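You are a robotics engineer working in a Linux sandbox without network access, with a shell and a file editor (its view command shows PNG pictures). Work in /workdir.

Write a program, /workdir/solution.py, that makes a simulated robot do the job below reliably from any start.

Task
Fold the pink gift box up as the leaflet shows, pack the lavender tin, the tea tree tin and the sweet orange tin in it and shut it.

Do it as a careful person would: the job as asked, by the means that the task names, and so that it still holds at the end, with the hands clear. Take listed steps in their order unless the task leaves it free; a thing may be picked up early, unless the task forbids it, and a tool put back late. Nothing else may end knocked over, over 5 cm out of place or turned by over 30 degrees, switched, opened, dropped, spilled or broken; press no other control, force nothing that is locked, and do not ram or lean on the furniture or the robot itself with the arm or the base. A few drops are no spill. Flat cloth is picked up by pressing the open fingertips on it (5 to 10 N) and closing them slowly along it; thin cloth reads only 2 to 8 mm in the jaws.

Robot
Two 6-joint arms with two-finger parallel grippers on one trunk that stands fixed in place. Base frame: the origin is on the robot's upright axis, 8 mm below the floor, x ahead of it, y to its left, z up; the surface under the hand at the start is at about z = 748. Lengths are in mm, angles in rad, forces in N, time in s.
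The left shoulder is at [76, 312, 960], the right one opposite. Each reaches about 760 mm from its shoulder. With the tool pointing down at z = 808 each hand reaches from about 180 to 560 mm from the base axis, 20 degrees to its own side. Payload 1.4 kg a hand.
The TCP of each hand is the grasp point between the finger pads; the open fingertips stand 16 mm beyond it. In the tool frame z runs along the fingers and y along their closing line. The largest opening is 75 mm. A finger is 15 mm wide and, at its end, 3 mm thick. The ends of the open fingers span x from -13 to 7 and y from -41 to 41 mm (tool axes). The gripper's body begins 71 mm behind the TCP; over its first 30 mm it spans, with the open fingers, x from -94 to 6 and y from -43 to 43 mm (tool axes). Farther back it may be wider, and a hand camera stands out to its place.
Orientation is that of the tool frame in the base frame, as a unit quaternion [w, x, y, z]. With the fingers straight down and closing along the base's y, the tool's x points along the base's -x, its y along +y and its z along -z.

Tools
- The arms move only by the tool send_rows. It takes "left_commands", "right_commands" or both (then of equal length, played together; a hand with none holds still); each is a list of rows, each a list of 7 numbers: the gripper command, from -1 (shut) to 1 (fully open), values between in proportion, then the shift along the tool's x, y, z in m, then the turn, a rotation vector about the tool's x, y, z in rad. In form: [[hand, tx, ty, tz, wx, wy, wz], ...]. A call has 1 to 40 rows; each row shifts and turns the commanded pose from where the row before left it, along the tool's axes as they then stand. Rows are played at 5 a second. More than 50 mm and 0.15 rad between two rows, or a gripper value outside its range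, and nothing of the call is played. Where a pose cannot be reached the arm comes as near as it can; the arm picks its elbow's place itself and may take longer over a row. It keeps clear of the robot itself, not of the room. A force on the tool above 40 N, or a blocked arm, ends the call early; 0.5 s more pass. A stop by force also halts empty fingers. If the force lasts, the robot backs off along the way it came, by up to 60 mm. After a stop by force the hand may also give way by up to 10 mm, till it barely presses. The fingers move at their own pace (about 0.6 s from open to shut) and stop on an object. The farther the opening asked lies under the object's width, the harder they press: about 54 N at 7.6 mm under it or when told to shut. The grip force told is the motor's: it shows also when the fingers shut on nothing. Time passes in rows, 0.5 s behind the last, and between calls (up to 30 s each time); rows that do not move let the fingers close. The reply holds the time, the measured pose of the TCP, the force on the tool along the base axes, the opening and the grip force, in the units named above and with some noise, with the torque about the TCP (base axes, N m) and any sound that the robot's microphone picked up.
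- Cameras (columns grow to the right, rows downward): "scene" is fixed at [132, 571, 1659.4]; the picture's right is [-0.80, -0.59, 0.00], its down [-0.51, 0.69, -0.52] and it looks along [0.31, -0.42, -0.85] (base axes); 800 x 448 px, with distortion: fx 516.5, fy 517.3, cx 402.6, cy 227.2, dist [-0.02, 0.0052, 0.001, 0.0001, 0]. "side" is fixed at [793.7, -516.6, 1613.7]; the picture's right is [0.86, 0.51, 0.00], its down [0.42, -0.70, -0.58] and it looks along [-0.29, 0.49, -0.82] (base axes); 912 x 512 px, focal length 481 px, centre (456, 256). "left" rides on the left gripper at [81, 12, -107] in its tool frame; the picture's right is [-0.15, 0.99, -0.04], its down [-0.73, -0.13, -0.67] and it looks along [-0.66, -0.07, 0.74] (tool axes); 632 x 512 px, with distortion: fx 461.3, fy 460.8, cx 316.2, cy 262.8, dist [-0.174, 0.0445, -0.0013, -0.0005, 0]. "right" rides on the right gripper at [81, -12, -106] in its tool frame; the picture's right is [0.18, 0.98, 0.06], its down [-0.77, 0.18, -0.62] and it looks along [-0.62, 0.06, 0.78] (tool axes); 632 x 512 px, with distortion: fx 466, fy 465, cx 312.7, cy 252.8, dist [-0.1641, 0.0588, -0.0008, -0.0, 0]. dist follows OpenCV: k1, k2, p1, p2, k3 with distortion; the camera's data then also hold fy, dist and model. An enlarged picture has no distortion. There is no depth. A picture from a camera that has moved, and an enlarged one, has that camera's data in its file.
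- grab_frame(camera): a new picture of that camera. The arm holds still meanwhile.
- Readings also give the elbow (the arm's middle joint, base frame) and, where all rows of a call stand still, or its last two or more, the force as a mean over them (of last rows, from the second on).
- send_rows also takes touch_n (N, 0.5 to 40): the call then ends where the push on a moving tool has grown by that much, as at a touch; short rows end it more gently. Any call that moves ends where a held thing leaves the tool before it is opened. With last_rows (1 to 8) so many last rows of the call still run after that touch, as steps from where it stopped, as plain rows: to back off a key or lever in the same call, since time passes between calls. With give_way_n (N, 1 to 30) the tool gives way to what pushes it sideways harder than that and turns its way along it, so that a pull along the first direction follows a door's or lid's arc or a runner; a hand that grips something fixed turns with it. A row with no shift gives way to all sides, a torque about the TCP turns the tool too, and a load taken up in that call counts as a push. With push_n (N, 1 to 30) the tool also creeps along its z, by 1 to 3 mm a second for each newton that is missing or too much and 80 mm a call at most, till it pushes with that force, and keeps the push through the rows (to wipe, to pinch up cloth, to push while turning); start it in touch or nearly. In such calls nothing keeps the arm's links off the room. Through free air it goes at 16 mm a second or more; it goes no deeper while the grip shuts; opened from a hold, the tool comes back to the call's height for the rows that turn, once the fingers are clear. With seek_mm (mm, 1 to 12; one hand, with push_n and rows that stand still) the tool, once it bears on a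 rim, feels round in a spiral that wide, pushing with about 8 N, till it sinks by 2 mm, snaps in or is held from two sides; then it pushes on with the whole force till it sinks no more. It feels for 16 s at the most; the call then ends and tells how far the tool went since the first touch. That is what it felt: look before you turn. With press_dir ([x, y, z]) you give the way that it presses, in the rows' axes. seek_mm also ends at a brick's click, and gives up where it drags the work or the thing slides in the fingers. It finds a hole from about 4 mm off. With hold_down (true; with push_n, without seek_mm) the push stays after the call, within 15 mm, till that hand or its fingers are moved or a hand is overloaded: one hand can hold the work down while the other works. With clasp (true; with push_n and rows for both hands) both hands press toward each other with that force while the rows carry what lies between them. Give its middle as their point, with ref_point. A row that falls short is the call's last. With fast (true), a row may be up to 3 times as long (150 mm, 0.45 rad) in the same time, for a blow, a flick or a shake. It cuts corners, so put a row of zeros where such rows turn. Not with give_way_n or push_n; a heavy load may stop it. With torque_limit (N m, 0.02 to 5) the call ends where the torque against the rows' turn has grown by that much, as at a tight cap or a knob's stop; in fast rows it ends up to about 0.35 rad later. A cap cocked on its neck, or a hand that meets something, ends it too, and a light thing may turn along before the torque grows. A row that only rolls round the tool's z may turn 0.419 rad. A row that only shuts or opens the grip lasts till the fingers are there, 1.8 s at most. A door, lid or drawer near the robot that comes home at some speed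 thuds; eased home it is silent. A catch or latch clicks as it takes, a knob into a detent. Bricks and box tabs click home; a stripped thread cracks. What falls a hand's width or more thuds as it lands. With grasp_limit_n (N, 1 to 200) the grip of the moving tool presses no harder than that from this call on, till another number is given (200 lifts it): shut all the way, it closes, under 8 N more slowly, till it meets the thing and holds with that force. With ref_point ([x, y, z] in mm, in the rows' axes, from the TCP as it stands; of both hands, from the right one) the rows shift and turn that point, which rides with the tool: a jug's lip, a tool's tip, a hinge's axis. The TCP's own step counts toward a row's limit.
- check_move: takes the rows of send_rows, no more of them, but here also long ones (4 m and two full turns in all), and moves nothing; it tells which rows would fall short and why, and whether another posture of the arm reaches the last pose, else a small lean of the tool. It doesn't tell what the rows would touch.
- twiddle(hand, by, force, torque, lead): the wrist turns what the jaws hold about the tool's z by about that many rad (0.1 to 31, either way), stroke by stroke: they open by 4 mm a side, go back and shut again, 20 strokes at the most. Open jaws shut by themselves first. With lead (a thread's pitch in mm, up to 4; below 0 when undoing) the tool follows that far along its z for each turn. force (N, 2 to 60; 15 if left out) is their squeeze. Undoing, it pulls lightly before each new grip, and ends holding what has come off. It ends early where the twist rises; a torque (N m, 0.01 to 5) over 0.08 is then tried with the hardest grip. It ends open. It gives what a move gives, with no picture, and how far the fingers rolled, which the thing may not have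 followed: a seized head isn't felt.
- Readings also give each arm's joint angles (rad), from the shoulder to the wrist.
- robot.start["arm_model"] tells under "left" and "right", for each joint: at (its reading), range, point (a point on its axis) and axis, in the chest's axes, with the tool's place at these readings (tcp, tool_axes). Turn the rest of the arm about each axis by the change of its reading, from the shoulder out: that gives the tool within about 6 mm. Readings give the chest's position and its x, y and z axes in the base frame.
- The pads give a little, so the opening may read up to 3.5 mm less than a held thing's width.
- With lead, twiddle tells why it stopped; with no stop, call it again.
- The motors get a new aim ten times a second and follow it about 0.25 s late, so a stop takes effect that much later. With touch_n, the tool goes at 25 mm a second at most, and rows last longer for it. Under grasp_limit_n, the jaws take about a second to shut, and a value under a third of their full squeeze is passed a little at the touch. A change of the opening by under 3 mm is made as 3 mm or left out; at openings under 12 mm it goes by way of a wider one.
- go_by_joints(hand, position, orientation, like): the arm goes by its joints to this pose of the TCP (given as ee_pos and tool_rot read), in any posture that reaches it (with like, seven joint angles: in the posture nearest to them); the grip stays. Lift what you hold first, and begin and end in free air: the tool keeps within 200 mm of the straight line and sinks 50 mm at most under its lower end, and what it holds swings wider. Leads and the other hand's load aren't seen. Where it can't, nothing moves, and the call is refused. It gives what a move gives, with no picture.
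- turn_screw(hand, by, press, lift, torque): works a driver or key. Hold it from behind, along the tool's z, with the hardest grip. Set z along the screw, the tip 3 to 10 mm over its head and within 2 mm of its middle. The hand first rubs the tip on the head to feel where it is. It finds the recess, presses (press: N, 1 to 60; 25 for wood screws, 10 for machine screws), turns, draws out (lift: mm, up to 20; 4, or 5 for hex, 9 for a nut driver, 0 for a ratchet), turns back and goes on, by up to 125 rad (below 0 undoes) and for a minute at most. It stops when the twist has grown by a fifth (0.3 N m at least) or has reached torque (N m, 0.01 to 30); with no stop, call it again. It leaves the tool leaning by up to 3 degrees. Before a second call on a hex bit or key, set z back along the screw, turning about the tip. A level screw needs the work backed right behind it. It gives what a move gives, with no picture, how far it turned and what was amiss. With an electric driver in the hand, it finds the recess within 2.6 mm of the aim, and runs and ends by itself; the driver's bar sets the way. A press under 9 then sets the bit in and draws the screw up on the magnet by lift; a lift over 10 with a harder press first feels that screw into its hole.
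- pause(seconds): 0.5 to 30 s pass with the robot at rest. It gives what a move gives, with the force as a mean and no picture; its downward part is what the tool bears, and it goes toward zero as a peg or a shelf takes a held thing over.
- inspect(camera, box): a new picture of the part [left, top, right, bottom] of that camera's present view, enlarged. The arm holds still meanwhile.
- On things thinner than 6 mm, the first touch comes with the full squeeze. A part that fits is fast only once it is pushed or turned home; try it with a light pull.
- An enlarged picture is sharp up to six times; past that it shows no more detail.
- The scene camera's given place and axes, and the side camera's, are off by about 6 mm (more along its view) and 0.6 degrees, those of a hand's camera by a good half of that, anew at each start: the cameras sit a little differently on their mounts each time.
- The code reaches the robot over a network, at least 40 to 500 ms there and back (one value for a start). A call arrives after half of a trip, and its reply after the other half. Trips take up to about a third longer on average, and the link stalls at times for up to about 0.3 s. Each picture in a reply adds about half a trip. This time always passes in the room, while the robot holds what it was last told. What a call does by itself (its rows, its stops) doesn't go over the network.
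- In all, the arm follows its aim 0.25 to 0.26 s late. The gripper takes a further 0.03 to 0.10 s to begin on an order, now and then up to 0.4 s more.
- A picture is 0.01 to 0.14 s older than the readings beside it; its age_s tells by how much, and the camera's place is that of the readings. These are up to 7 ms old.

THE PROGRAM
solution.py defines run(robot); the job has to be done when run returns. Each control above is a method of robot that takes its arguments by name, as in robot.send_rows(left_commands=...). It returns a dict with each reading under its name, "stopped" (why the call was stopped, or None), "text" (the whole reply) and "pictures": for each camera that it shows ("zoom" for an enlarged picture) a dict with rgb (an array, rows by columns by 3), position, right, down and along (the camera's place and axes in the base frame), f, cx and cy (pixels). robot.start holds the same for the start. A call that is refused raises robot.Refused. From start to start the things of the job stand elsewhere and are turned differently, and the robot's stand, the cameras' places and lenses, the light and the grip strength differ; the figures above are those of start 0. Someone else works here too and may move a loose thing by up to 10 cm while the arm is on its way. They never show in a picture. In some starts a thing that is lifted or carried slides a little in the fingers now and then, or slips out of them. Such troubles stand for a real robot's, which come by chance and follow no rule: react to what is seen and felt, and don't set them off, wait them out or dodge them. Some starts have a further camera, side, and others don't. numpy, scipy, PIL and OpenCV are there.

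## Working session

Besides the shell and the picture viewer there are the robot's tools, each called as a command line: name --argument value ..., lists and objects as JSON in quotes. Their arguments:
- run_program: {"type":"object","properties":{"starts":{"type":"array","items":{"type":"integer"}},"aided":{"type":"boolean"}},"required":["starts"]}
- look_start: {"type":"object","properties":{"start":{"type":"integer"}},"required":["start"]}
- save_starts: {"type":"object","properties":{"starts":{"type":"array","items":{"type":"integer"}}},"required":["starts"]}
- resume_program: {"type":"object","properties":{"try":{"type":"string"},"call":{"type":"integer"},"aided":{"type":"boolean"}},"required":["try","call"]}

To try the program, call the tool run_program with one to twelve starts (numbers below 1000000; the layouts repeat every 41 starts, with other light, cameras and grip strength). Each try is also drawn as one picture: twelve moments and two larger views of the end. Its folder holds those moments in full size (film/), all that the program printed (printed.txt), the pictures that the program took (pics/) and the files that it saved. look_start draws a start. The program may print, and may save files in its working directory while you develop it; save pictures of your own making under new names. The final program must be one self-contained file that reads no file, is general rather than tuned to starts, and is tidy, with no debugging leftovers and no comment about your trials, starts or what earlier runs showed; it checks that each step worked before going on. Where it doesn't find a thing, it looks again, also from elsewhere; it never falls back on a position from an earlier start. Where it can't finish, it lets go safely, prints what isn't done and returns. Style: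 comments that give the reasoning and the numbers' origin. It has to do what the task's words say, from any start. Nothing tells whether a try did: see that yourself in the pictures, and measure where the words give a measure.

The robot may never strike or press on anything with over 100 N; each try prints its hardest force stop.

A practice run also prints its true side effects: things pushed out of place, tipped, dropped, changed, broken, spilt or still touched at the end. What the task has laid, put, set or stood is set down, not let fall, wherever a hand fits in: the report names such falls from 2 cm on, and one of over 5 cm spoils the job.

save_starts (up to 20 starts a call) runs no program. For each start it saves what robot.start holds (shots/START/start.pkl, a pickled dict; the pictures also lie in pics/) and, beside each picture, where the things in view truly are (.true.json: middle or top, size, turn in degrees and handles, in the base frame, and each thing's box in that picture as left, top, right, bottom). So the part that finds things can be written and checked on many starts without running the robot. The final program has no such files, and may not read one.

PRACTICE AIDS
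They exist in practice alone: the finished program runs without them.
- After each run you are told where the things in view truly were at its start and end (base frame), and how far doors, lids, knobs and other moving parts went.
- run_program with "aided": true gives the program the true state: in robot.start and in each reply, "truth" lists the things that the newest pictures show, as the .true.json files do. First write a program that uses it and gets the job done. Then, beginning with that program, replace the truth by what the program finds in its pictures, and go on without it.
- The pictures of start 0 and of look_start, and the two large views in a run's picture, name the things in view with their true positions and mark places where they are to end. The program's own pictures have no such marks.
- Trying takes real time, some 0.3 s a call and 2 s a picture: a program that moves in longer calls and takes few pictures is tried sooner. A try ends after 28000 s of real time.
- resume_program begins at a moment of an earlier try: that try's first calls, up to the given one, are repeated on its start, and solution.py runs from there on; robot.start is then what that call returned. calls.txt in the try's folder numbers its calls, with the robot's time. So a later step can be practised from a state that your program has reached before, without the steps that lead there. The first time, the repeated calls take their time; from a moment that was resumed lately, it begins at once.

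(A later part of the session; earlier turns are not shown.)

```bash
cd /workdir && cat src/50_plan.py src/55_look.py
```

```text
# ---------------------------------------------------------------------------
# Choosing how to hold a hand
# ---------------------------------------------------------------------------

# Balls (x, y, z, radius) that cover the arm, fitted to where check_move reports a meeting.
TOOL_BALLS = np.array(
    [[-8, 0, -18, 14], [-12, 0, -45, 20], [-50, 0, -55, 18], [-44, 0, -110, 32], [-44, 0, -143, 28],
     [-44, 0, -169, 35], [86, 0, -112, 24], [45, 0, -114, 10]]
    + [[x, y, -80, 14] for x in (-6, -44, -84) for y in (-32, 32)]
    + [[x, y, -60, 16] for x in (-8, -80) for y in (-14, 14)], float)
FINGER_BALLS = np.r_[np.zeros((len(TOOL_BALLS) - 4, 3)), [-Y, Y, -Y, Y]] / 2    # shift per mm of opening
HAND_BALLS = np.r_[TOOL_BALLS, [[x, side * y, z, r] for x, y, z, r in ((0, 2, 10, 7), (-14, 6, -25, 14))
                                for side in (-1, 1)]]
HAND_SHIFTS = np.r_[FINGER_BALLS, FINGER_BALLS[-4:]]
WRIST_BALLS = np.array([[-70, 0, -3, 48], [-45, 0, -41, 28], [0, 0, -72, 51]], float)
FOREARM_BALLS = np.array([[0, 0, 0, 54], [-52, 0, 25, 56], [-55, 0, 85, 44], [-58, 0, 140, 38],
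                          [-60, 0, 195, 40]], float)
RADII = np.r_[np.r_[TOOL_BALLS, WRIST_BALLS, FOREARM_BALLS][:, 3], 50]       # the last: upper arm
SHELF_FRONT, SHELF_LOW, SHELF_HIGH = 162, 777, 858      # the robot's own base plate


def balls(chain, q, opening):
    """Middles of the balls at joint angles q."""
    p, R = chain.forward(q)
    links = chain.links(q)
    fore, wrist = (about(2, q[..., 0]) @ about(1, q[..., 1:last].sum(-1)) for last in (3, 4))
    return np.concatenate([p[..., None, :] + (TOOL_BALLS[:, :3] + opening * FINGER_BALLS) @ R.swapaxes(-1, -2),
                           links[..., 3:, :] + WRIST_BALLS[:, :3] @ wrist.swapaxes(-1, -2),
                           links[..., 1:2, :] + FOREARM_BALLS[:, :3] @ fore.swapaxes(-1, -2),
                           0.3 * links[..., :1, :] + 0.7 * links[..., 1:2, :]], axis=-2)


def arm_gap(first, second):
    """Least distance between two arms' balls."""
    square = ((first ** 2).sum(-1)[..., None] + (second ** 2).sum(-1)[..., None, :]
              - 2 * first @ second.swapaxes(-1, -2))
    return (np.sqrt(np.maximum(square, 0)) - RADII[:, None] - RADII).min((-1, -2))


def body_gap(chain, centres):
    """Least distance of an arm's balls from the base plate, and of its hand's from its own shoulder."""
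    height = np.maximum(np.maximum(centres[..., 2] - SHELF_HIGH, SHELF_LOW - centres[..., 2]), 0)
    shelf = np.hypot(np.maximum(centres[..., 0] - SHELF_FRONT, 0), height) - RADII
    shoulder = np.linalg.norm((centres - chain.base)[..., :2], axis=-1) - RADII - 85
    return np.minimum(shelf.min(-1), shoulder[..., :len(TOOL_BALLS)].min(-1))


def hand_gap(points, tips, axes, opening=0.0):
    """Least distance from the points to the hand, for each pose of its fingertip."""
    local = (points - tips[..., None, :]).astype(np.float32) @ axes.astype(np.float32)
    x, y, back = local[..., 0], np.abs(local[..., 1]), -local[..., 2]
    thickness = np.clip(0.415 * back - 3.5, 3.1 + 0.175 * back, 24)
    finger = np.max([-back, back - 90, x - 7, -0.83 * (x + 7 + 0.68 * back),
                     opening / 2 - y - 50 * (opening == 0), 0.95 * (y - opening / 2 - thickness)], axis=0)
    body = np.max([72 - back, back - 215, x - 7, -94 - x, y - 43], axis=0)
    camera = np.sqrt((x - 86) ** 2 + y ** 2 + (back - 128) ** 2) - 26
    return np.minimum(np.minimum(finger, body), camera).min(-1)


def standing(axes):
    """From the shut fingertips' lowest corner to their middle."""
    return (axes @ (np.clip(5 * axes[..., 2, :], -1, 1) * [7, 3.1, 0])[..., None])[..., 0]


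def leeway(arm, tips, axes, forces=np.zeros(3), opening=0.0, tray=True):
    """Room (mm) that poses leave to the robot's limits, the table and its clutter; and their balls.

    The robot checks the commanded pose, which a pressing arm lags well behind, so both count.
    """
    chain, belief, opening = arm.chain, arm.belief, np.asarray(opening, float)[..., None, None]
    q, room = arm.joints(tips, axes)
    command = arm.loaded(q, forces)
    room = np.minimum(room, np.minimum(command - chain.low + [0, 0, 0.1, 0, 0, 0], chain.high - command).min(-1))
    centres = balls(chain, np.stack([q, command], axis=-2), opening[..., None])
    above = (centres[..., 0, 3:, 2] - RADII[3:]).min(-1) - belief.table()
    rooms = [250 * room - 8, body_gap(chain, centres).min(-1) - 6, 1.5 * above - 6]
    if belief.clutter:
        hand = tips[..., None, :] + (HAND_BALLS[:, :3] + opening * HAND_SHIFTS) @ axes.swapaxes(-1, -2)
        rooms.append((belief.clutter.gap(hand, tray) - HAND_BALLS[:, 3]).min(-1))
    return np.min(rooms, axis=0), centres


def orientations(directions, rolls, spread):
    """Tool axes spread evenly over the ways of pointing down, to a lean whose cosine is 1 - spread."""
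    number = np.arange(directions)[:, None]
    tilt, heading = np.arccos(1 - spread * number / directions), number * np.pi * (3 - 5 ** 0.5)
    roll = np.arange(rolls) * 2 * np.pi / rolls
    return (about(2, heading) @ about(1, np.pi - tilt) @ about(2, roll + heading)).reshape(-1, 3, 3)


# A finger that is pressed down while it leans far onto its back digs into the card.
ORIENTATIONS = np.array([axes for axes in orientations(70, 12, 0.58) if abs(axes[2, 1]) < 0.6])
HOVER = 115.0           # fingertips travel this high over the table


def free_height(belief):
    return max(belief.table() + HOVER, belief.card()[:, 2].max() + 30)


def hover(arm, tip, axes):
    """A place in free air over the tip, drawn in towards the arm as far as its reach needs."""
    inward = unit((arm.chain.base - tip) * [1, 1, 0])
    top = max(free_height(arm.belief), tip[2] + 20)
    shifts = np.array([0, 15, -15, 30, -30, 45, 60, 80])
    places = np.r_[tip[:2], top] + shifts[:, None] * inward
    return places[np.argmax(np.minimum(leeway(arm, places, axes)[0], 25) - 0.1 * np.abs(shifts))]


def swing_gap(rig, arm, first, last):
    """Least room on a swing from one set of joint angles to another."""
    q = np.linspace(first, last, 14)
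    p, axes = rig.belief.tool_pose(arm.hand, q)
    tips, centres, other = p + axes @ TIP, balls(arm.chain, q, arm.grip), rig.other(arm)
    others = balls(other.chain, np.array([other.goal, other.command]), other.grip)
    return min(arm_gap(centres[:, None], others).min(), body_gap(arm.chain, centres).min(),
               hand_gap(rig.belief.card(), tips, axes, arm.grip).min(),
               tips[:, 2].min() - rig.belief.table() - 70)


def swing_to(rig, arm, goal):
    """Take a hand from free air to these joint angles, by a detour where the way is tight."""
    middle = (arm.goal + goal) / 2
    routes = [[goal], [middle - [0, 0.25, 0, 0, 0, 0], goal], [(middle + arm.rest()) / 2, goal],
              [arm.rest(), goal]]
    gaps = [min(swing_gap(rig, arm, a, b) for a, b in zip([arm.goal] + route, route)) for route in routes]
    for stop in routes[np.argmax(np.minimum(gaps, 25) - np.arange(len(routes)))]:
        rig.travel(arm, arm.swing(stop))


def rise(rig, arm):
    """Lift a hand straight off the work and on into free air."""
    tip, axes = arm.pose(arm.goal)
    top = hover(arm, tip, axes)
    if top[2] > tip[2] + 21:
        halfway = tip + (top - tip) * [0.25, 0.25, 0.5]
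        rig.travel(arm, arm.line([(halfway, axes), (top, axes)]))


def come_over(rig, arm, tip, axes, opening=0.0):
    rise(rig, arm)
    arm.grip = opening
    swing_to(rig, arm, arm.joints(hover(arm, tip, axes), axes)[0])


def sink(rig, arm, tip, axes):
    """Lower a hand that hovers over the tip, slowing down at the end."""
    top = arm.pose(arm.goal)[0]
    way = [tip + (top - tip) * [0.25, 0.25, 0.5], tip + 5 * Z, tip]
    rig.travel(arm, arm.line([(place, axes) for place in way]))


def park(rig, arm):
    rise(rig, arm)
    if np.abs(arm.goal - arm.rest()).max() > 0.1:
        swing_to(rig, arm, arm.rest())


def shut(rig, arm, force):
    """Close the fingers, which is slow under a limit, until they press."""
    for _ in range(6):
        rig.move(arm, [arm.goal], None, 0.0, grasp_limit_n=force)
        if arm.squeeze > 0.4 * force or arm.opening < 1:
            return


def land(rig, arm, tip, axes):
    """Set the fingers down in this pose, where they must find something to stand on."""
    goals = arm.line([(tip, axes)], 3.5)
    rig.move(arm, np.r_[goals, goals[-1:]], np.r_[np.zeros((len(goals), 3)), [-2.5 * Z]])
    softness = arm.chain.tip_jacobian(arm.goal)[:, 2] @ arm.give(arm.goal, Z)    # mm per N in free air
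    for force in (5, 7.5):
        height = arm.pose()[0][2]
        rig.move(arm, [arm.goal], -force * Z)
        if height - arm.pose()[0][2] < 0.25 * 2.5 * softness and abs(height - tip[2]) < 9:
            arm.goal = arm.q + arm.slack()
            rig.belief.touched(arm.hand, arm.goal, tip[2] - rig.belief.table())
            return
    raise Failed(f"the {arm.hand} hand did not come down on the card")


class Holds:
    """The best few hundred ways for an arm to press on one of these spots, clear of the card.

    Each duty is a shift from the spot and a force there, which the hand has to manage as it is turned.
    """

    def __init__(self, arm, spots, prices, card, duties):
        tips = spots[:, None] + standing(ORIENTATIONS)
        reach = arm.joints(tips, ORIENTATIONS)[1]
        spot, turn = np.nonzero(reach >= min(0.08, reach.max()))
        tips, axes = tips[spot, turn], ORIENTATIONS[turn]
        rooms, centres = zip(*(leeway(arm, tips + shift, axes, force) for shift, force in duties))
        room, centres = np.min(rooms, axis=0), np.stack(centres, axis=1)
        card = card[card[:, 2] > arm.belief.table() + 25][::2]
        if len(card):
            room = np.minimum(room, 2 * hand_gap(card, tips, axes) - 10)
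        price = prices[spot] + 12 * (1 + axes[:, 2, 2])     # an upright hand presses more truly
        order = np.argsort(price - worth(room))
        good = max(np.sum(room > 5), 50)
        keep = order[:good:1 + good // 400]
        self.spot, self.axes, self.room, self.price, self.centres = (
            part[keep] for part in (spot, axes, room, price, centres.astype(np.float32)))

    def best(self, others):
        """Score, spot number and axes of the hold that best keeps off the other arm's balls."""
        room = self.room
        for other in others.astype(np.float32):
            room = np.minimum(room, arm_gap(self.centres, other).min((1, 2)) - 12)
        score = worth(room) - self.price
        return score.max(), self.spot[score.argmax()], self.axes[score.argmax()]


def worth(room):
    """Room counts fully up to 15 mm and hardly beyond 40; a lack of it counts tenfold."""
    return np.interp(room, [-1000, 0, 15, 40], [-10000, 0, 15, 22])


def hold(rig, arm, spot, axes, force):
    """Press the box onto the table with the shut fingers."""
    come_over(rig, arm, rig.belief.on_panel("floor", spot), axes)
    glance(rig, arm)
    tip = rig.belief.on_panel("floor", spot) + standing(axes)
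    sink(rig, arm, tip + 12 * Z, axes)
    land(rig, arm, tip, axes)
    rig.move(arm, [arm.goal] * 3, np.outer([0.5, 0.75, 1], -force * Z))
    rig.belief.nudged(2.0)


def let_go(rig, arm):
    """Take the push off a hand, so that it does not spring, and lift it."""
    rig.move(arm, [arm.goal] * 3, np.outer([0.6, 0.25, 0], arm.force))
    rise(rig, arm)


# ---------------------------------------------------------------------------
# Looking
# ---------------------------------------------------------------------------

def find_box(view):
    """Search a whole picture for the box, folded as it is believed to be, and note its place."""
    belief, cell, half = view.belief, 7, 46
    pink, valid = view.from_above(view.pink, cell)
    if valid.sum() < 500:
        return False
    valid = valid.astype(np.float32)
    pink = np.clip(pink, *np.percentile(pink[valid > 0], [20, 97])).astype(np.float32) * valid
    ray, poses, best = belief.box_pose()[0] - view.pose()[0], panel_poses(belief.angles()), (0, None)
    for yaw in rad(np.arange(0, 360, 4)):
        shape = np.zeros((2 * half + 1,) * 2, np.float32)
        for name, (R, t) in poses.items():
            corners = (PANELS[name].outline @ R[:, :2].T + t) @ about(2, yaw).T
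            corners = (corners - np.outer(corners[:, 2], ray / ray[2]))[:, 1::-1] / cell + half
            cv2.fillPoly(shape, [np.round(corners).astype(np.int32)], 1)
        # The correlation of the box's outline with pinkness, over the cells in view around it.
        around = cv2.dilate(shape, np.ones((9, 9)))
        inner, whole, inner_sum, whole_sum, squares = (
            cv2.filter2D(image, -1, kernel, borderType=cv2.BORDER_CONSTANT) for image, kernel in
            ((valid, shape), (valid + 1e-4, around), (pink, shape), (pink, around), (pink ** 2, around)))
        spread = (inner - inner ** 2 / whole + 30) * (squares - whole_sum ** 2 / whole + 3)
        score = (inner_sum - inner * whole_sum / whole) / np.sqrt(np.maximum(spread, 1))
        if score.max() > best[0]:
            best = score.max(), np.r_[CORNER + cell * np.array(np.unravel_index(score.argmax(), score.shape)), yaw]
    if best[0] < 0.6:
        return False
    before, index = belief.snapshot(), np.r_[view.index, belief.at["box"]]
    belief.reset(belief.at["box"][[0, 1, 3]], best[1], [200, 200, 1])

    def in_camera(x):
        """The search gives the place only relative to this camera, whose own is uncertain."""
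        (position, axes), (origin, turn) = view.pose(x), belief.box_pose(x)
        ray = axes @ aim
        miss = origin - position - ray * (origin - position)[2] / ray[2]
        return np.r_[miss[:2], axes @ heading @ turn[:, 1]]

    position, axes = view.pose()
    aim, heading = (belief.box_pose()[0] - position) @ axes, belief.box_pose()[1][:, 0] @ axes
    belief.update(index, belief.jacobian(in_camera, belief.x, index), np.zeros(3), [5, 5, 0.04])
    if not recognise([view]):
        belief.restore(before)
        return False
    return True


def glance(rig, arm):
    """Look at the box from where the hand is, just before that goes down to it."""
    belief, view = rig.belief, rig.view(arm.hand)
    before = belief.snapshot()
    fit_box(view)
    found = edges_found(view, belief.x)
    if len(found) > 40 and found.mean() < 0.45:
        belief.restore(before)
        raise Failed("the box is not as it was")


def close_up(rig, target):
    """The fixed camera's enlarged picture of 200 mm around the target."""
    view = View(rig.belief, "scene", rig.robot.start["pictures"]["scene"])
    size = np.array(view.rgb.shape[1::-1])
    half = size * min(0.5, 200 * view.focal[1] / np.linalg.norm(target - view.position) / size[1])
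    middle = np.clip(view.pixels(target), half, size - half)
    return rig.view("scene", [int(v) for v in np.r_[middle - half, middle + half]])


def look_at(rig, arm, target, distance, shun=()):
    """Take a picture of the target from above, or aslant in a posture unlike the shunned ones."""
    position, lens = arm.mount
    axes = orientations(110, 16, 0.75)
    rays = axes @ lens @ unit([0, -0.18, 1])        # the fingers hide the picture's lower half
    tips = target - distance * rays + axes @ (TIP - position)
    (q, _), (room, centres), other = arm.joints(tips, axes), leeway(arm, tips, axes), rig.other(arm)
    room = np.min([room, arm_gap(centres[:, 0], balls(other.chain, other.goal, other.grip)) - 20,
                   tips[:, 2] - free_height(rig.belief)], axis=0)
    price = np.arccos(np.clip(-rays[:, 2], -1, 1)) + 0.1 * np.linalg.norm(q - arm.goal, axis=1)
    if len(shun):
        price = 5 * np.maximum(price, 0.9) - np.linalg.norm((q[:, None] - shun) * [1, 1, 1, 1, 1, 0.5], axis=2).min(1)
    rise(rig, arm)
    swing_to(rig, arm, q[np.argmax(worth(room) - 25 * price)])
    return rig.view(arm.hand)


def sweep(rig):
    """Pictures of the table within reach, one after the other; the first four cover most of it."""
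    for x, y in ((400, 80), (420, 320), (420, -200), (420, -420), (560, 160), (540, 400), (300, 200),
                 (560, -80), (300, -20), (340, 480), (540, -380), (320, -560)):
        arm = rig.left if y > -50 else rig.right
        park(rig, rig.other(arm))
        yield look_at(rig, arm, np.array([x, y, rig.belief.table()]), 400)


def search_box(rig):
    """Find the box with the fixed camera, or else by looking over the table with the hands."""
    for arm in rig.arms.values():
        park(rig, arm)
    if not (find_box(rig.view("scene")) or any(map(find_box, sweep(rig)))):
        raise Failed("the box is nowhere to be seen")


def observe(rig):
    """Look the box over until its place and all its creases are known."""
    belief, postures = rig.belief, []
    for attempt in range(5):
        card = belief.card()
        target = (card.min(0) + card.max(0)) / 2
        arm = min(rig.arms.values(), key=lambda arm: np.linalg.norm(arm.chain.base - target))
        park(rig, rig.other(arm))
        views = [look_at(rig, arm, target, 350, shun=postures), close_up(rig, target)]
        postures.append(arm.goal)
        if not recognise(views):
            belief.doubt(belief.folded(), 15)
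            if not any(map(find_box, views)):
                search_box(rig)
        elif attempt > 0 or max(belief.spreads().values()) < LOOSE:
            for name, spread in belief.spreads().items():
                if spread > LOOSE:          # hidden from all sides
                    belief.expect(name, belief.angles()[name], 3)
            return
    raise Failed("the box does not look as it should")


def survey(rig):
    """Learn both arms' errors from pictures of the flat blank, whose shape is known, and map the table."""
    belief, views = rig.belief, []
    for arm in rig.arms.values():
        fit_fingers(View(belief, arm.hand, rig.robot.start["pictures"][arm.hand], arm), arm.opening)
        rig.anchor(arm)
        arm.grip = 0.0
    search_box(rig)
    views.append(rig.view("scene"))
    for arm in (rig.right, rig.left):
        park(rig, rig.other(arm))
        postures = []
        for distance in (400, 330, 300, 280, 280):
            views.append(look_at(rig, arm, belief.on_panel("floor", 30 * Y), distance, shun=postures))
            postures.append(arm.goal)
            if not recognise(views[-1:]):
                find_box(views[-1])
    for number, view in enumerate(sweep(rig)):
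        views.append(view)
        belief.tins.update(find_tins(view))
        if number >= 3 and len(belief.tins) == len(TIN_RINGS):
            break
    if not belief.tins:
        raise Failed("the tins are nowhere to be seen")
    belief.clutter = Clutter(views, belief.tins.values())
```

```bash
cd /workdir && cat src/60_fold.py src/65_push.py src/70_front.py
```

```text
# ---------------------------------------------------------------------------
# Folding a panel up from the table with one hand
#
# The card springs back to 0.58 of a fold's angle beyond the first 15 degrees. A panel that is
# to stand upright by itself therefore has to be folded right over and pressed flat.
# ---------------------------------------------------------------------------

PRESS = 24.0            # N; with a friction of 0.5, finger and table then each bear 12 N sideways
LEVEL = rad(-2)         # the lean at which one open finger is on the card, the other on the table
LEAN = rad(40)          # leaning farther, the inner fingertip digs into the card


def sprung(angle):
    return 0.64 * (angle - rad(12))


class Straddle:
    """Hand poses with one finger on either side of a crease that lies on the table.

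    Places are complex numbers: outward from the crease, and up. A positive lean tips the hand
    inward, `pitch` tips it along the crease, and `roll` is the side that its camera is on.
    """

    def __init__(self, arm, name, along, roll, pitch=0.0):
        self.arm, self.name, self.panel = arm, name, PANELS[name]
        self.origin = self.panel.pivot + along * np.abs(self.panel.axis)
        self.upright = rot(self.panel.outward * pitch) @ frame(-Z, roll * self.panel.axis)
        self.outer = self.upright[:, 1] @ self.panel.outward    # the outer finger's side in the tool
        outline = self.panel.outline.astype(np.float32)
        self.depth = max(depth for depth in np.arange(38, 51, 0.25) if cv2.pointPolygonTest(
            outline, tuple((self.origin + depth * self.panel.outward)[:2]), False) >= 0)

    def edge(self, angles=None):
        R, t = panel_poses({**self.arm.belief.angles(), **(angles or {})})[self.name]
        edge = R @ (self.origin + self.depth * self.panel.outward) + t - self.origin
        return edge @ self.panel.outward + 1j * edge[2]

    def force(self, inward, down):
        return -inward * self.arm.belief.box_pose()[1] @ self.panel.outward - down * Z

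    def pose(self, place, lean, aside=0.0):
        """The middle between the fingertips lies `aside` from the place, towards the outer one."""
        origin, turn = self.arm.belief.box_pose()
        axes = turn @ rot(self.panel.axis * lean) @ self.upright
        point = self.origin + place.real * self.panel.outward + place.imag * Z
        corner = 7 * np.clip(5 * self.upright[2, 0], -1, 1)     # a pitched finger touches with this
        return origin + turn @ point + axes @ [-corner, self.outer * aside, 0], axes

    def heeled(self, lean, opening):
        """The pose with the inner fingertip on its spot."""
        return self.pose(SKIN * 1j - self.heel, lean, opening / 2)

    def stroke(self, leans):
        """Poses that turn about the inner fingertip while the outer pad carries the edge."""
        edge = self.edge()
        heel = self.heel = min(FULL_OPENING - 5 - edge.real, self.depth - 2.5)
        poses = [self.heeled(LEVEL, FULL_OPENING)]
        for lean in leans:
            crease = heel * np.exp(-1j * (lean - LEVEL))
            span = crease.real + np.sqrt(max(self.depth ** 2 - (edge.imag - crease.imag) ** 2, 0))
            poses.append(self.heeled(lean, span))
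        return poses

    def room(self):
        """Room for prying, to the robot's own limits and to the card that already stands."""
        tips, axes = map(np.array, zip(*self.stroke([LEAN / 2, LEAN]) + [self.heeled(LEAN, 15)]))
        belief = self.arm.belief
        card = belief.card([name for name in NAMES if name not in carried(self.name)])
        card = card[card[:, 2] > belief.table() + 12]
        room = leeway(self.arm, tips, axes, -PRESS * Z, [FULL_OPENING] * 3 + [15])[0].min()
        if len(card):
            room = min([room] + [2 * hand_gap(card, *self.heeled(lean, opening), opening) for lean, opening
                                 in ((LEVEL, FULL_OPENING), (LEAN, FULL_OPENING), (LEAN, 20))])
        return room


def pry(rig, hand, angle):
    """Raise a panel's edge: no finger fits under flat card, so friction has to lift it.

    The inner finger presses the neighbouring panel down, the outer one squeezes the cut edge,
    and the hand tips inward.
    """
    arm = hand.arm
    tip, axes = hand.stroke([])[0]
    sink(rig, arm, tip + 12 * Z, axes)
    land(rig, arm, tip, axes)
    miss = arm.pose()[0] - tip
    poses = [(tip + miss, axes) for tip, axes in hand.stroke(np.linspace(LEVEL, LEAN, 9))[1:]]
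    arm.bearing = -28 * hand.outer          # leaves an eighth of the push on the outer finger
    rig.move(arm, [arm.goal] * 3, np.outer([0.5, 0.75, 1], -PRESS * Z))
    arm.grip = min(hand.heel * np.sin(angle) / np.sin(angle - LEAN + LEVEL), 38)
    rig.move(arm, arm.line(poses[:1] * 4), hand.force(6.5, PRESS), grasp_limit_n=13)
    arm.bearing = -42 * hand.outer          # beyond the inner finger, to lift with the outer one
    rig.move(arm, arm.line(poses[1:], 10), hand.force(6.5, PRESS - 2))
    rig.wait(5)                             # a crease takes its set within seconds
    S(rig, "dwell")  # DEV
    # Open and come upright about the inner fingertip, which would drag the card if it moved.
    openings = np.r_[np.linspace(arm.opening, FULL_OPENING, 5)[1:], [FULL_OPENING] * 5]
    leans = np.r_[[LEAN] * 3, np.linspace(LEAN, rad(8), 6)]
    miss = arm.pose()[0] - hand.heeled(LEAN, arm.opening)[0]
    tips, axes = zip(*map(hand.heeled, leans, openings))
    arm.bearing = -33 * hand.outer
    rig.move(arm, arm.joints(tips + miss, axes)[0], np.outer([15] + [10] * 6 + [5, 0], -Z), openings)
    arm.bearing = 0.0


# Where along each crease its panel has a straight edge to squeeze.
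PRY_SPOTS = {"side": (0, -20, 20), "inner": (20, -20), "wing": (180, 172, 190), "flap": (0, -30, 30)}


def raise_panel(rig, name, angle):
    """One stroke towards folding a panel over to that angle; from flat it gets to about 60 degrees."""
    belief = rig.belief
    hands = [Straddle(*choice) for choice in itertools.product(
        rig.arms.values(), [name], PRY_SPOTS[name.strip("+-")], (1, -1), rad([0, -10, 10]))]
    scores = [worth(hand.room()) - 30 * abs(hand.upright[2, 0])
              - 0.08 * np.linalg.norm(np.abs(hand.origin) - np.abs(hands[0].origin)) for hand in hands]
    yield max(scores)
    hand = hands[np.argmax(scores)]
    park(rig, rig.other(hand.arm))
    come_over(rig, hand.arm, *hand.stroke([])[0], FULL_OPENING)
    glance(rig, hand.arm)
    belief.doubt(carried(name), 20)
    belief.doubt(["front", "top"] if name == "inner" else [], 3)
    pry(rig, hand, angle)
    belief.expect(name, min(sprung(angle), 2.5 * belief.angles()[name] + rad(25)), 25)
    belief.nudged(5.0)
    rise(rig, hand.arm)


def grid(xs, ys):
    """Spots on the inner face of the flat blank."""
    return np.array([[x, y, SKIN] for x in xs for y in ys], float)


# ---------------------------------------------------------------------------
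# Folds that take both hands: one holds the box down, the other pushes
# ---------------------------------------------------------------------------

HOLD = 20.0             # N


class Way:
    """A hand's path: fingertips, tool axes and forces, with a price for what speaks against it."""

    def __init__(self, arm, poses, forces, price=0.0, opening=0.0):
        self.arm, self.price, self.opening = arm, price, opening
        self.tips, self.axes = map(np.array, zip(*poses))
        self.forces = np.broadcast_to(forces, self.tips.shape)

    def __getitem__(self, part):
        return Way(self.arm, zip(self.tips[part], self.axes[part]), self.forces[part], self.price,
                   self.opening[part] if np.ndim(self.opening) else self.opening)

    def __add__(self, rest):
        return Way(self.arm, zip(np.r_[self.tips, rest.tips], np.r_[self.axes, rest.axes]),
                   np.r_[self.forces, rest.forces], self.price, self.opening)

    def room(self):
        return leeway(self.arm, self.tips, self.axes, self.forces, np.max(self.opening))


def plan_pair(rig, ways, spots, prices, card, duties=((0 * Z, -HOLD * Z),)):
    """Choose one of the ways and a hold for the other hand: score, the way's number, spot, axes."""
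    rooms = [way.room() for way in ways]
    scores = np.array([worth(room.min()) - way.price for way, (room, _) in zip(ways, rooms)])
    best = -np.inf, None, None, None
    for arm in {way.arm for way in ways}:
        places = rig.belief.on_panel("floor", spots)
        across = 0.03 * places[:, 1] * np.sign(arm.chain.base[1])       # arms had better not cross
        holds = Holds(rig.other(arm), places, prices + across - across.min(), card, duties)
        for number in [n for n in np.argsort(-scores) if ways[n].arm is arm][:10]:
            way, centres = ways[number], rooms[number][1]
            if scores[number] + worth(np.inf) < best[0]:
                break
            ends = np.c_[way.tips[[0, -1], :2], [rig.belief.table() + HOVER] * 2]
            score, spot, axes = holds.best(np.r_[centres[np.linspace(0, len(centres) - 1, 6).astype(int)],
                                                 leeway(arm, ends, way.axes[[0, -1]])[1]])
            if scores[number] + score > best[0]:
                best = scores[number] + score, number, spots[spot], axes
    return best[0] - 12, *best[1:]      # so that it compares with one hand's score


def shove(rig, arm, goals, forces, grips=None, counter=0.5, **options):
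    """Move a pushing hand, while the holding one counters that share of its level force."""
    holder = rig.other(arm)
    forces = np.broadcast_to(forces, (len(goals), 3))
    back = holder.force * Z - forces * [counter, counter, 0]
    rig.play({arm: arm.steps(goals, forces, grips), holder: holder.steps([holder.goal] * len(goals), back)},
             **options)


def follow(rig, way, **options):
    shove(rig, way.arm, way.arm.joints(way.tips, way.axes)[0], way.forces,
          way.opening if np.ndim(way.opening) else None, **options)


def ear_way(belief, name, arm, roll, pitch, angles):
    """The way of a hand that pinches an ear from above and turns it about its crease.

    The folded side is softer than the ear's fresh crease, so a mere push would only tip it.
    It is held a little outward, which lifts the ear's lower edge clear of the floor.
    """
    panel, side = PANELS[name], PANELS[PANELS[name].parent]
    spot = side.pivot + 31 * side.outward + panel.pivot + 46 * panel.outward
    axes = about(2, pitch) @ frame(-side.outward, roll * panel.outward)
    poses = [belief.panel_pose(name, {panel.parent: rad(87), name: angle}) for angle in angles]
    return Way(arm, [(R @ spot + t, R @ axes) for R, t in poses], np.zeros(3), 10 * abs(pitch))


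def fold_ear(rig, name):
    belief = rig.belief
    now = belief.angles()[name]
    angles = np.linspace(now, rad(158), 19)
    choices, ways = [], []
    for choice in itertools.product(rig.arms.values(), (1, -1), rad([-24, -12, 0, 12, 24])):
        free = ear_way(belief, name, *choice, angles).room()[0] > 5
        first = np.argmax(free)         # wide jaws catch an ear that is up to 25 degrees behind
        last = first + np.argmin(np.r_[free[first:], False]) - 1
        if angles[first] < now + rad(25) and last > first + 4:
            choices.append((*choice, angles[first:last + 1]))
            ways.append(ear_way(belief, name, *choices[-1]))
            ways[-1].price += np.interp(angles[-1] - angles[last], [0, 0.3, 3], [0, 12, 24]) + 10 * (angles[first] - now)
    card = np.concatenate([belief.card()] + [belief.card([name], {name: angle}) for angle in angles[::6]])
    spots = grid((-70, -35, 0, 35, 70), (-145, -85, 0, 85, 150))
    score, number, spot, axes = plan_pair(rig, ways, spots, 0.02 * np.abs(spots[:, 0]), card)
    yield score
    arm, roll, pitch, angles = choices[number]
    park(rig, arm)
    hold(rig, rig.other(arm), spot, axes, 12)
    come_over(rig, arm, ways[number].tips[0], ways[number].axes[0], 32 + 80 * (angles[0] - now))
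    glance(rig, arm)
    back = np.linspace(angles[-1], max(sprung(angles[-1]), angles[0]), 7)
    way = ear_way(belief, name, arm, roll, pitch, np.r_[angles, [angles[-1]] * 12, back])
    sink(rig, arm, way.tips[0], way.axes[0])
    belief.doubt([name], 30)
    belief.doubt([PANELS[name].parent], 3)
    shut(rig, arm, 15)
    follow(rig, way)
    rig.move(arm, [arm.goal], None, 22.0)
    belief.expect(name, back[-1], 35)
    park(rig, arm)
    let_go(rig, rig.other(arm))


def roll_way(arm, along, roll, pitch):
    """The way of a hand that pushes the front up, over the ears and down inside."""
    hand, angles = Straddle(arm, "front", along, roll, pitch), arm.belief.angles()
    wall, top, inner = TOP_Y - WALL_Y, INNER_Y - TOP_Y, Straddle(arm, "inner", along, roll).depth
    front, strip, bend = (angles[name] for name in carried("front"))
    lean, upright, jaws, steps = rad(-27), rad(89), 21.0, []

    def add(place, lean, opening, push):
        """The inner finger's tip is at the place."""
        steps.append((hand.pose(place, lean, opening / 2), hand.force(-push.real, -push.imag), opening))

    def under(edge):
        """Where the fingertip is when the edge lies on the finger's back."""
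        reach = min(15, edge.imag - 4)
        return edge + (3.1 + 0.175 * reach - 1j * reach) * np.exp(1j * lean)

    def on_inner(lever, *folds):
        """A place on the inner wall's outer face, that far from its crease."""
        return np.exp(1j * np.cumsum(folds)) @ [wall, top, lever - 1j * SKIN]

    def comb(heights, force):
        """The jaws go down over the wall, one finger on either side."""
        for height in heights:
            back = lean * np.interp(height, [24, 44], [0, 1])
            down = force * np.interp(height, [20, 30, 42, 50, 56], [0.3, 0.85, 1, 0.85, 0.23])
            add(SKIN - jaws * np.cos(back) + 1j * height, back, jaws, 0.25 * down - 3.3 - 1j * down)

    if front < rad(35):
        # The lowest crease has the longest lever, so the whole front rises until it meets the sides.
        edge = on_inner(inner + 1j * SKIN, front, strip, bend)
        for aside, force in ((10, 0), (3, 0), (0, -3), (0, -6)):
            add(under(edge) + aside, lean, 0, force + 0j)
        for angle in np.r_[np.linspace(np.angle(edge), rad(100), 17)[1:], [rad(100)] * 5]:
            out = np.exp(1j * angle)
            add(under(np.interp(angle, [min(np.angle(edge), 0.9), 1], [abs(edge), min(abs(edge), inner + 49)]) * out),
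                lean, 0, (2.5j - np.clip(3 / np.tan(angle + 0.2), 1, 6)) * out)
        front = sprung(upright)
        for angle in np.linspace(upright - 0.2, front - 0.25, 6):
            add(on_inner(32, angle, strip, bend) + 3, lean, 0, 0j)
    if strip + bend < rad(55):
        # A fresh crease is stiffer than a folded one, so the top strip's gives only to a hard push close by.
        # Friction would keep the fingertip from sliding there: it is set on anew.
        for angle in np.r_[[front - 0.25] * 3, np.linspace(front - 0.15, upright, 11)]:
            load = np.interp(angle, [front, upright], [0, 1])
            folds = angle, strip + rad(3) * load, bend + rad(5) * load
            add(on_inner(14, *folds) + 3 * np.exp(1j * lean), lean, jaws, 4j * load * np.exp(1j * (sum(folds) - 0.1)))
        for down in np.r_[3.5:18:1.5, [18] * 5, 14, 9]:
            load = min(down / 14, 1)
            add(on_inner(14, upright, strip + rad(15) * load, bend + rad(23) * load) + 3 * np.exp(1j * lean),
                lean, jaws, -3 - 0.3 * down - 1j * down)
        comb(np.r_[[56] * 5, 54:20:-2.5], 13)       # eased at first, the wall lets the ears swing back
    elif not front_stands(arm.belief):
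        # It has been rolled over before and sprung back: the outer finger brings the wall upright.
        for aside, angle in [(10 + 6j, front)] + [(0, a) for a in np.linspace(front, upright, 10)]:
            add((wall - 7 - 1j * SKIN) * np.exp(1j * angle) - 40 * np.exp(1j * lean) + aside, lean, 40,
                0j if aside else -4 + 0j)
        comb(np.r_[50:20:-2.5], np.interp(strip + bend, rad([60, 110]), [13, 5]))
    # The tabs now stand on the floor, and only a pinch close to them can slide them over it.
    for height, opening in zip([20, 16, 12] + [9] * 10, [26] + [29] * 5 + [24, 19, 14] + [0] * 4):
        add(SKIN - (opening + max(opening, 9)) / 2 + 1j * height + 8 * (not steps), 0, opening, -2 - 2j * (opening > 24))
    poses, forces, openings = zip(*steps)
    return Way(arm, poses, forces, 15 * abs(pitch) + 0.03 * abs(along), np.array(openings))


def caught(top):
    """With the tabs in their slots, the front and all that it holds can stand in one way only."""
    return {name: ({"top": top, "inner": 180 - top}.get(name, 90), int(name == "front"))
            for name in carried("front") + ["front ear+", "front ear-", "side+", "side-"]}


SPRUNG = {"front": (52, 6), "top": (50, 0), "inner": (52, 18)}
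RAISED = {"front": (40, 15), "inner": (28, 10)}


def roll_front(rig):
    belief = rig.belief
    choices = list(itertools.product(rig.arms.values(), (-55, -20, 20, 55), (1, -1), rad([-30, -15, 0, 15, 30])))
    ways = [roll_way(*choice) for choice in choices]
    card = np.r_[belief.card(), belief.card(["inner"], dict(front=np.pi / 2, top=np.pi / 2, inner=0))]
    spots = grid((-55, -28, 0, 28, 55), (8, 22))
    score, number, spot, axes = plan_pair(rig, ways, spots, 0.02 * np.abs(spots[:, 0]), card)
    yield score
    arm = ways[number].arm
    park(rig, arm)
    hold(rig, rig.other(arm), spot, axes, HOLD)
    come_over(rig, arm, ways[number].tips[0], ways[number].axes[0], ways[number].opening[0])
    glance(rig, arm)
    way = roll_way(*choices[number])
    sink(rig, arm, way.tips[0], way.axes[0])
    belief.doubt(["front ear+", "front ear-", "side+", "side-"], 3)
    belief.outcomes = [caught(77), SPRUNG, RAISED, {"inner": (30, 15)}]
    rig.clicked = False
    follow(rig, way, grasp_limit_n=200)
    # Pinched flat, the wall has its tabs over their slots, and the inner pad's friction drags them in.
    # A pull outward gives that pad the greater share.
    rig.move(arm, [arm.goal] * 2, None, 6.9)      # eases the squeeze to about 19 N, which lets the pads slide
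    (tip, axes), outward = arm.pose(), -belief.box_pose()[1] @ Y
    for force, depth in ((12, 0), (18, 0), (22, 1), (25, 2), (27, 3), (29, 4)):
        if not rig.clicked:
            shove(rig, arm, arm.line([(tip - depth * Z, axes)] * 2), force * (0.2 * outward - Z))
    arm.goal = arm.q + arm.slack()
    shove(rig, arm, [arm.goal] * 3, np.outer([0.6, 0.25, 0], arm.force))
    # Should the tabs not have caught, the front needs the whole opening to spring out in.
    (tip, axes), openings = arm.pose(arm.goal), np.linspace(15, FULL_OPENING, 6)
    rig.move(arm, arm.joints(tip + np.outer(openings / 5, outward), axes)[0], None, openings)
    park(rig, arm)
    let_go(rig, rig.other(arm))


def press_front(rig):
    """Push the tabs deeper with the shut fingers, set across the wall's top so that they cannot slip off."""
    belief = rig.belief
    spots = grid((-50, -25, 0, 25, 50), [5.5 - WALL_Y]) + (TOP_Y - WALL_Y + 1.5) * Z
    turns = [belief.box_pose()[1] @ about(1, lean) @ frame(-Z, about(2, twist) @ Y)
             for lean in rad([-15, 0, 15]) for twist in rad([-25, 0, 25, 155, 180, 205])]
    choices = list(itertools.product(rig.arms.values(), spots, turns))
    scores = [worth(leeway(arm, belief.on_panel("floor", spot), axes, -PRESS * Z)[0]) - 60 * (1 + axes[2, 2])
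              for arm, spot, axes in choices]
    yield max(scores)
    arm, spot, axes = choices[np.argmax(scores)]
    park(rig, rig.other(arm))
    hold(rig, arm, spot, axes, 14)
    rig.move(arm, [arm.goal] * 12, np.outer(np.r_[17:PRESS:3, [PRESS] * 9], -Z))
    belief.outcomes = [caught(90), SPRUNG]
    let_go(rig, arm)


def front_stands(belief):
    """Unless the tabs hold it, the front wall springs back to about 50 degrees."""
    return belief.angles()["front"] > rad(80)


def inner_height(belief):
    return belief.on_panel("inner", -163 * Y)[2] - belief.table()
```

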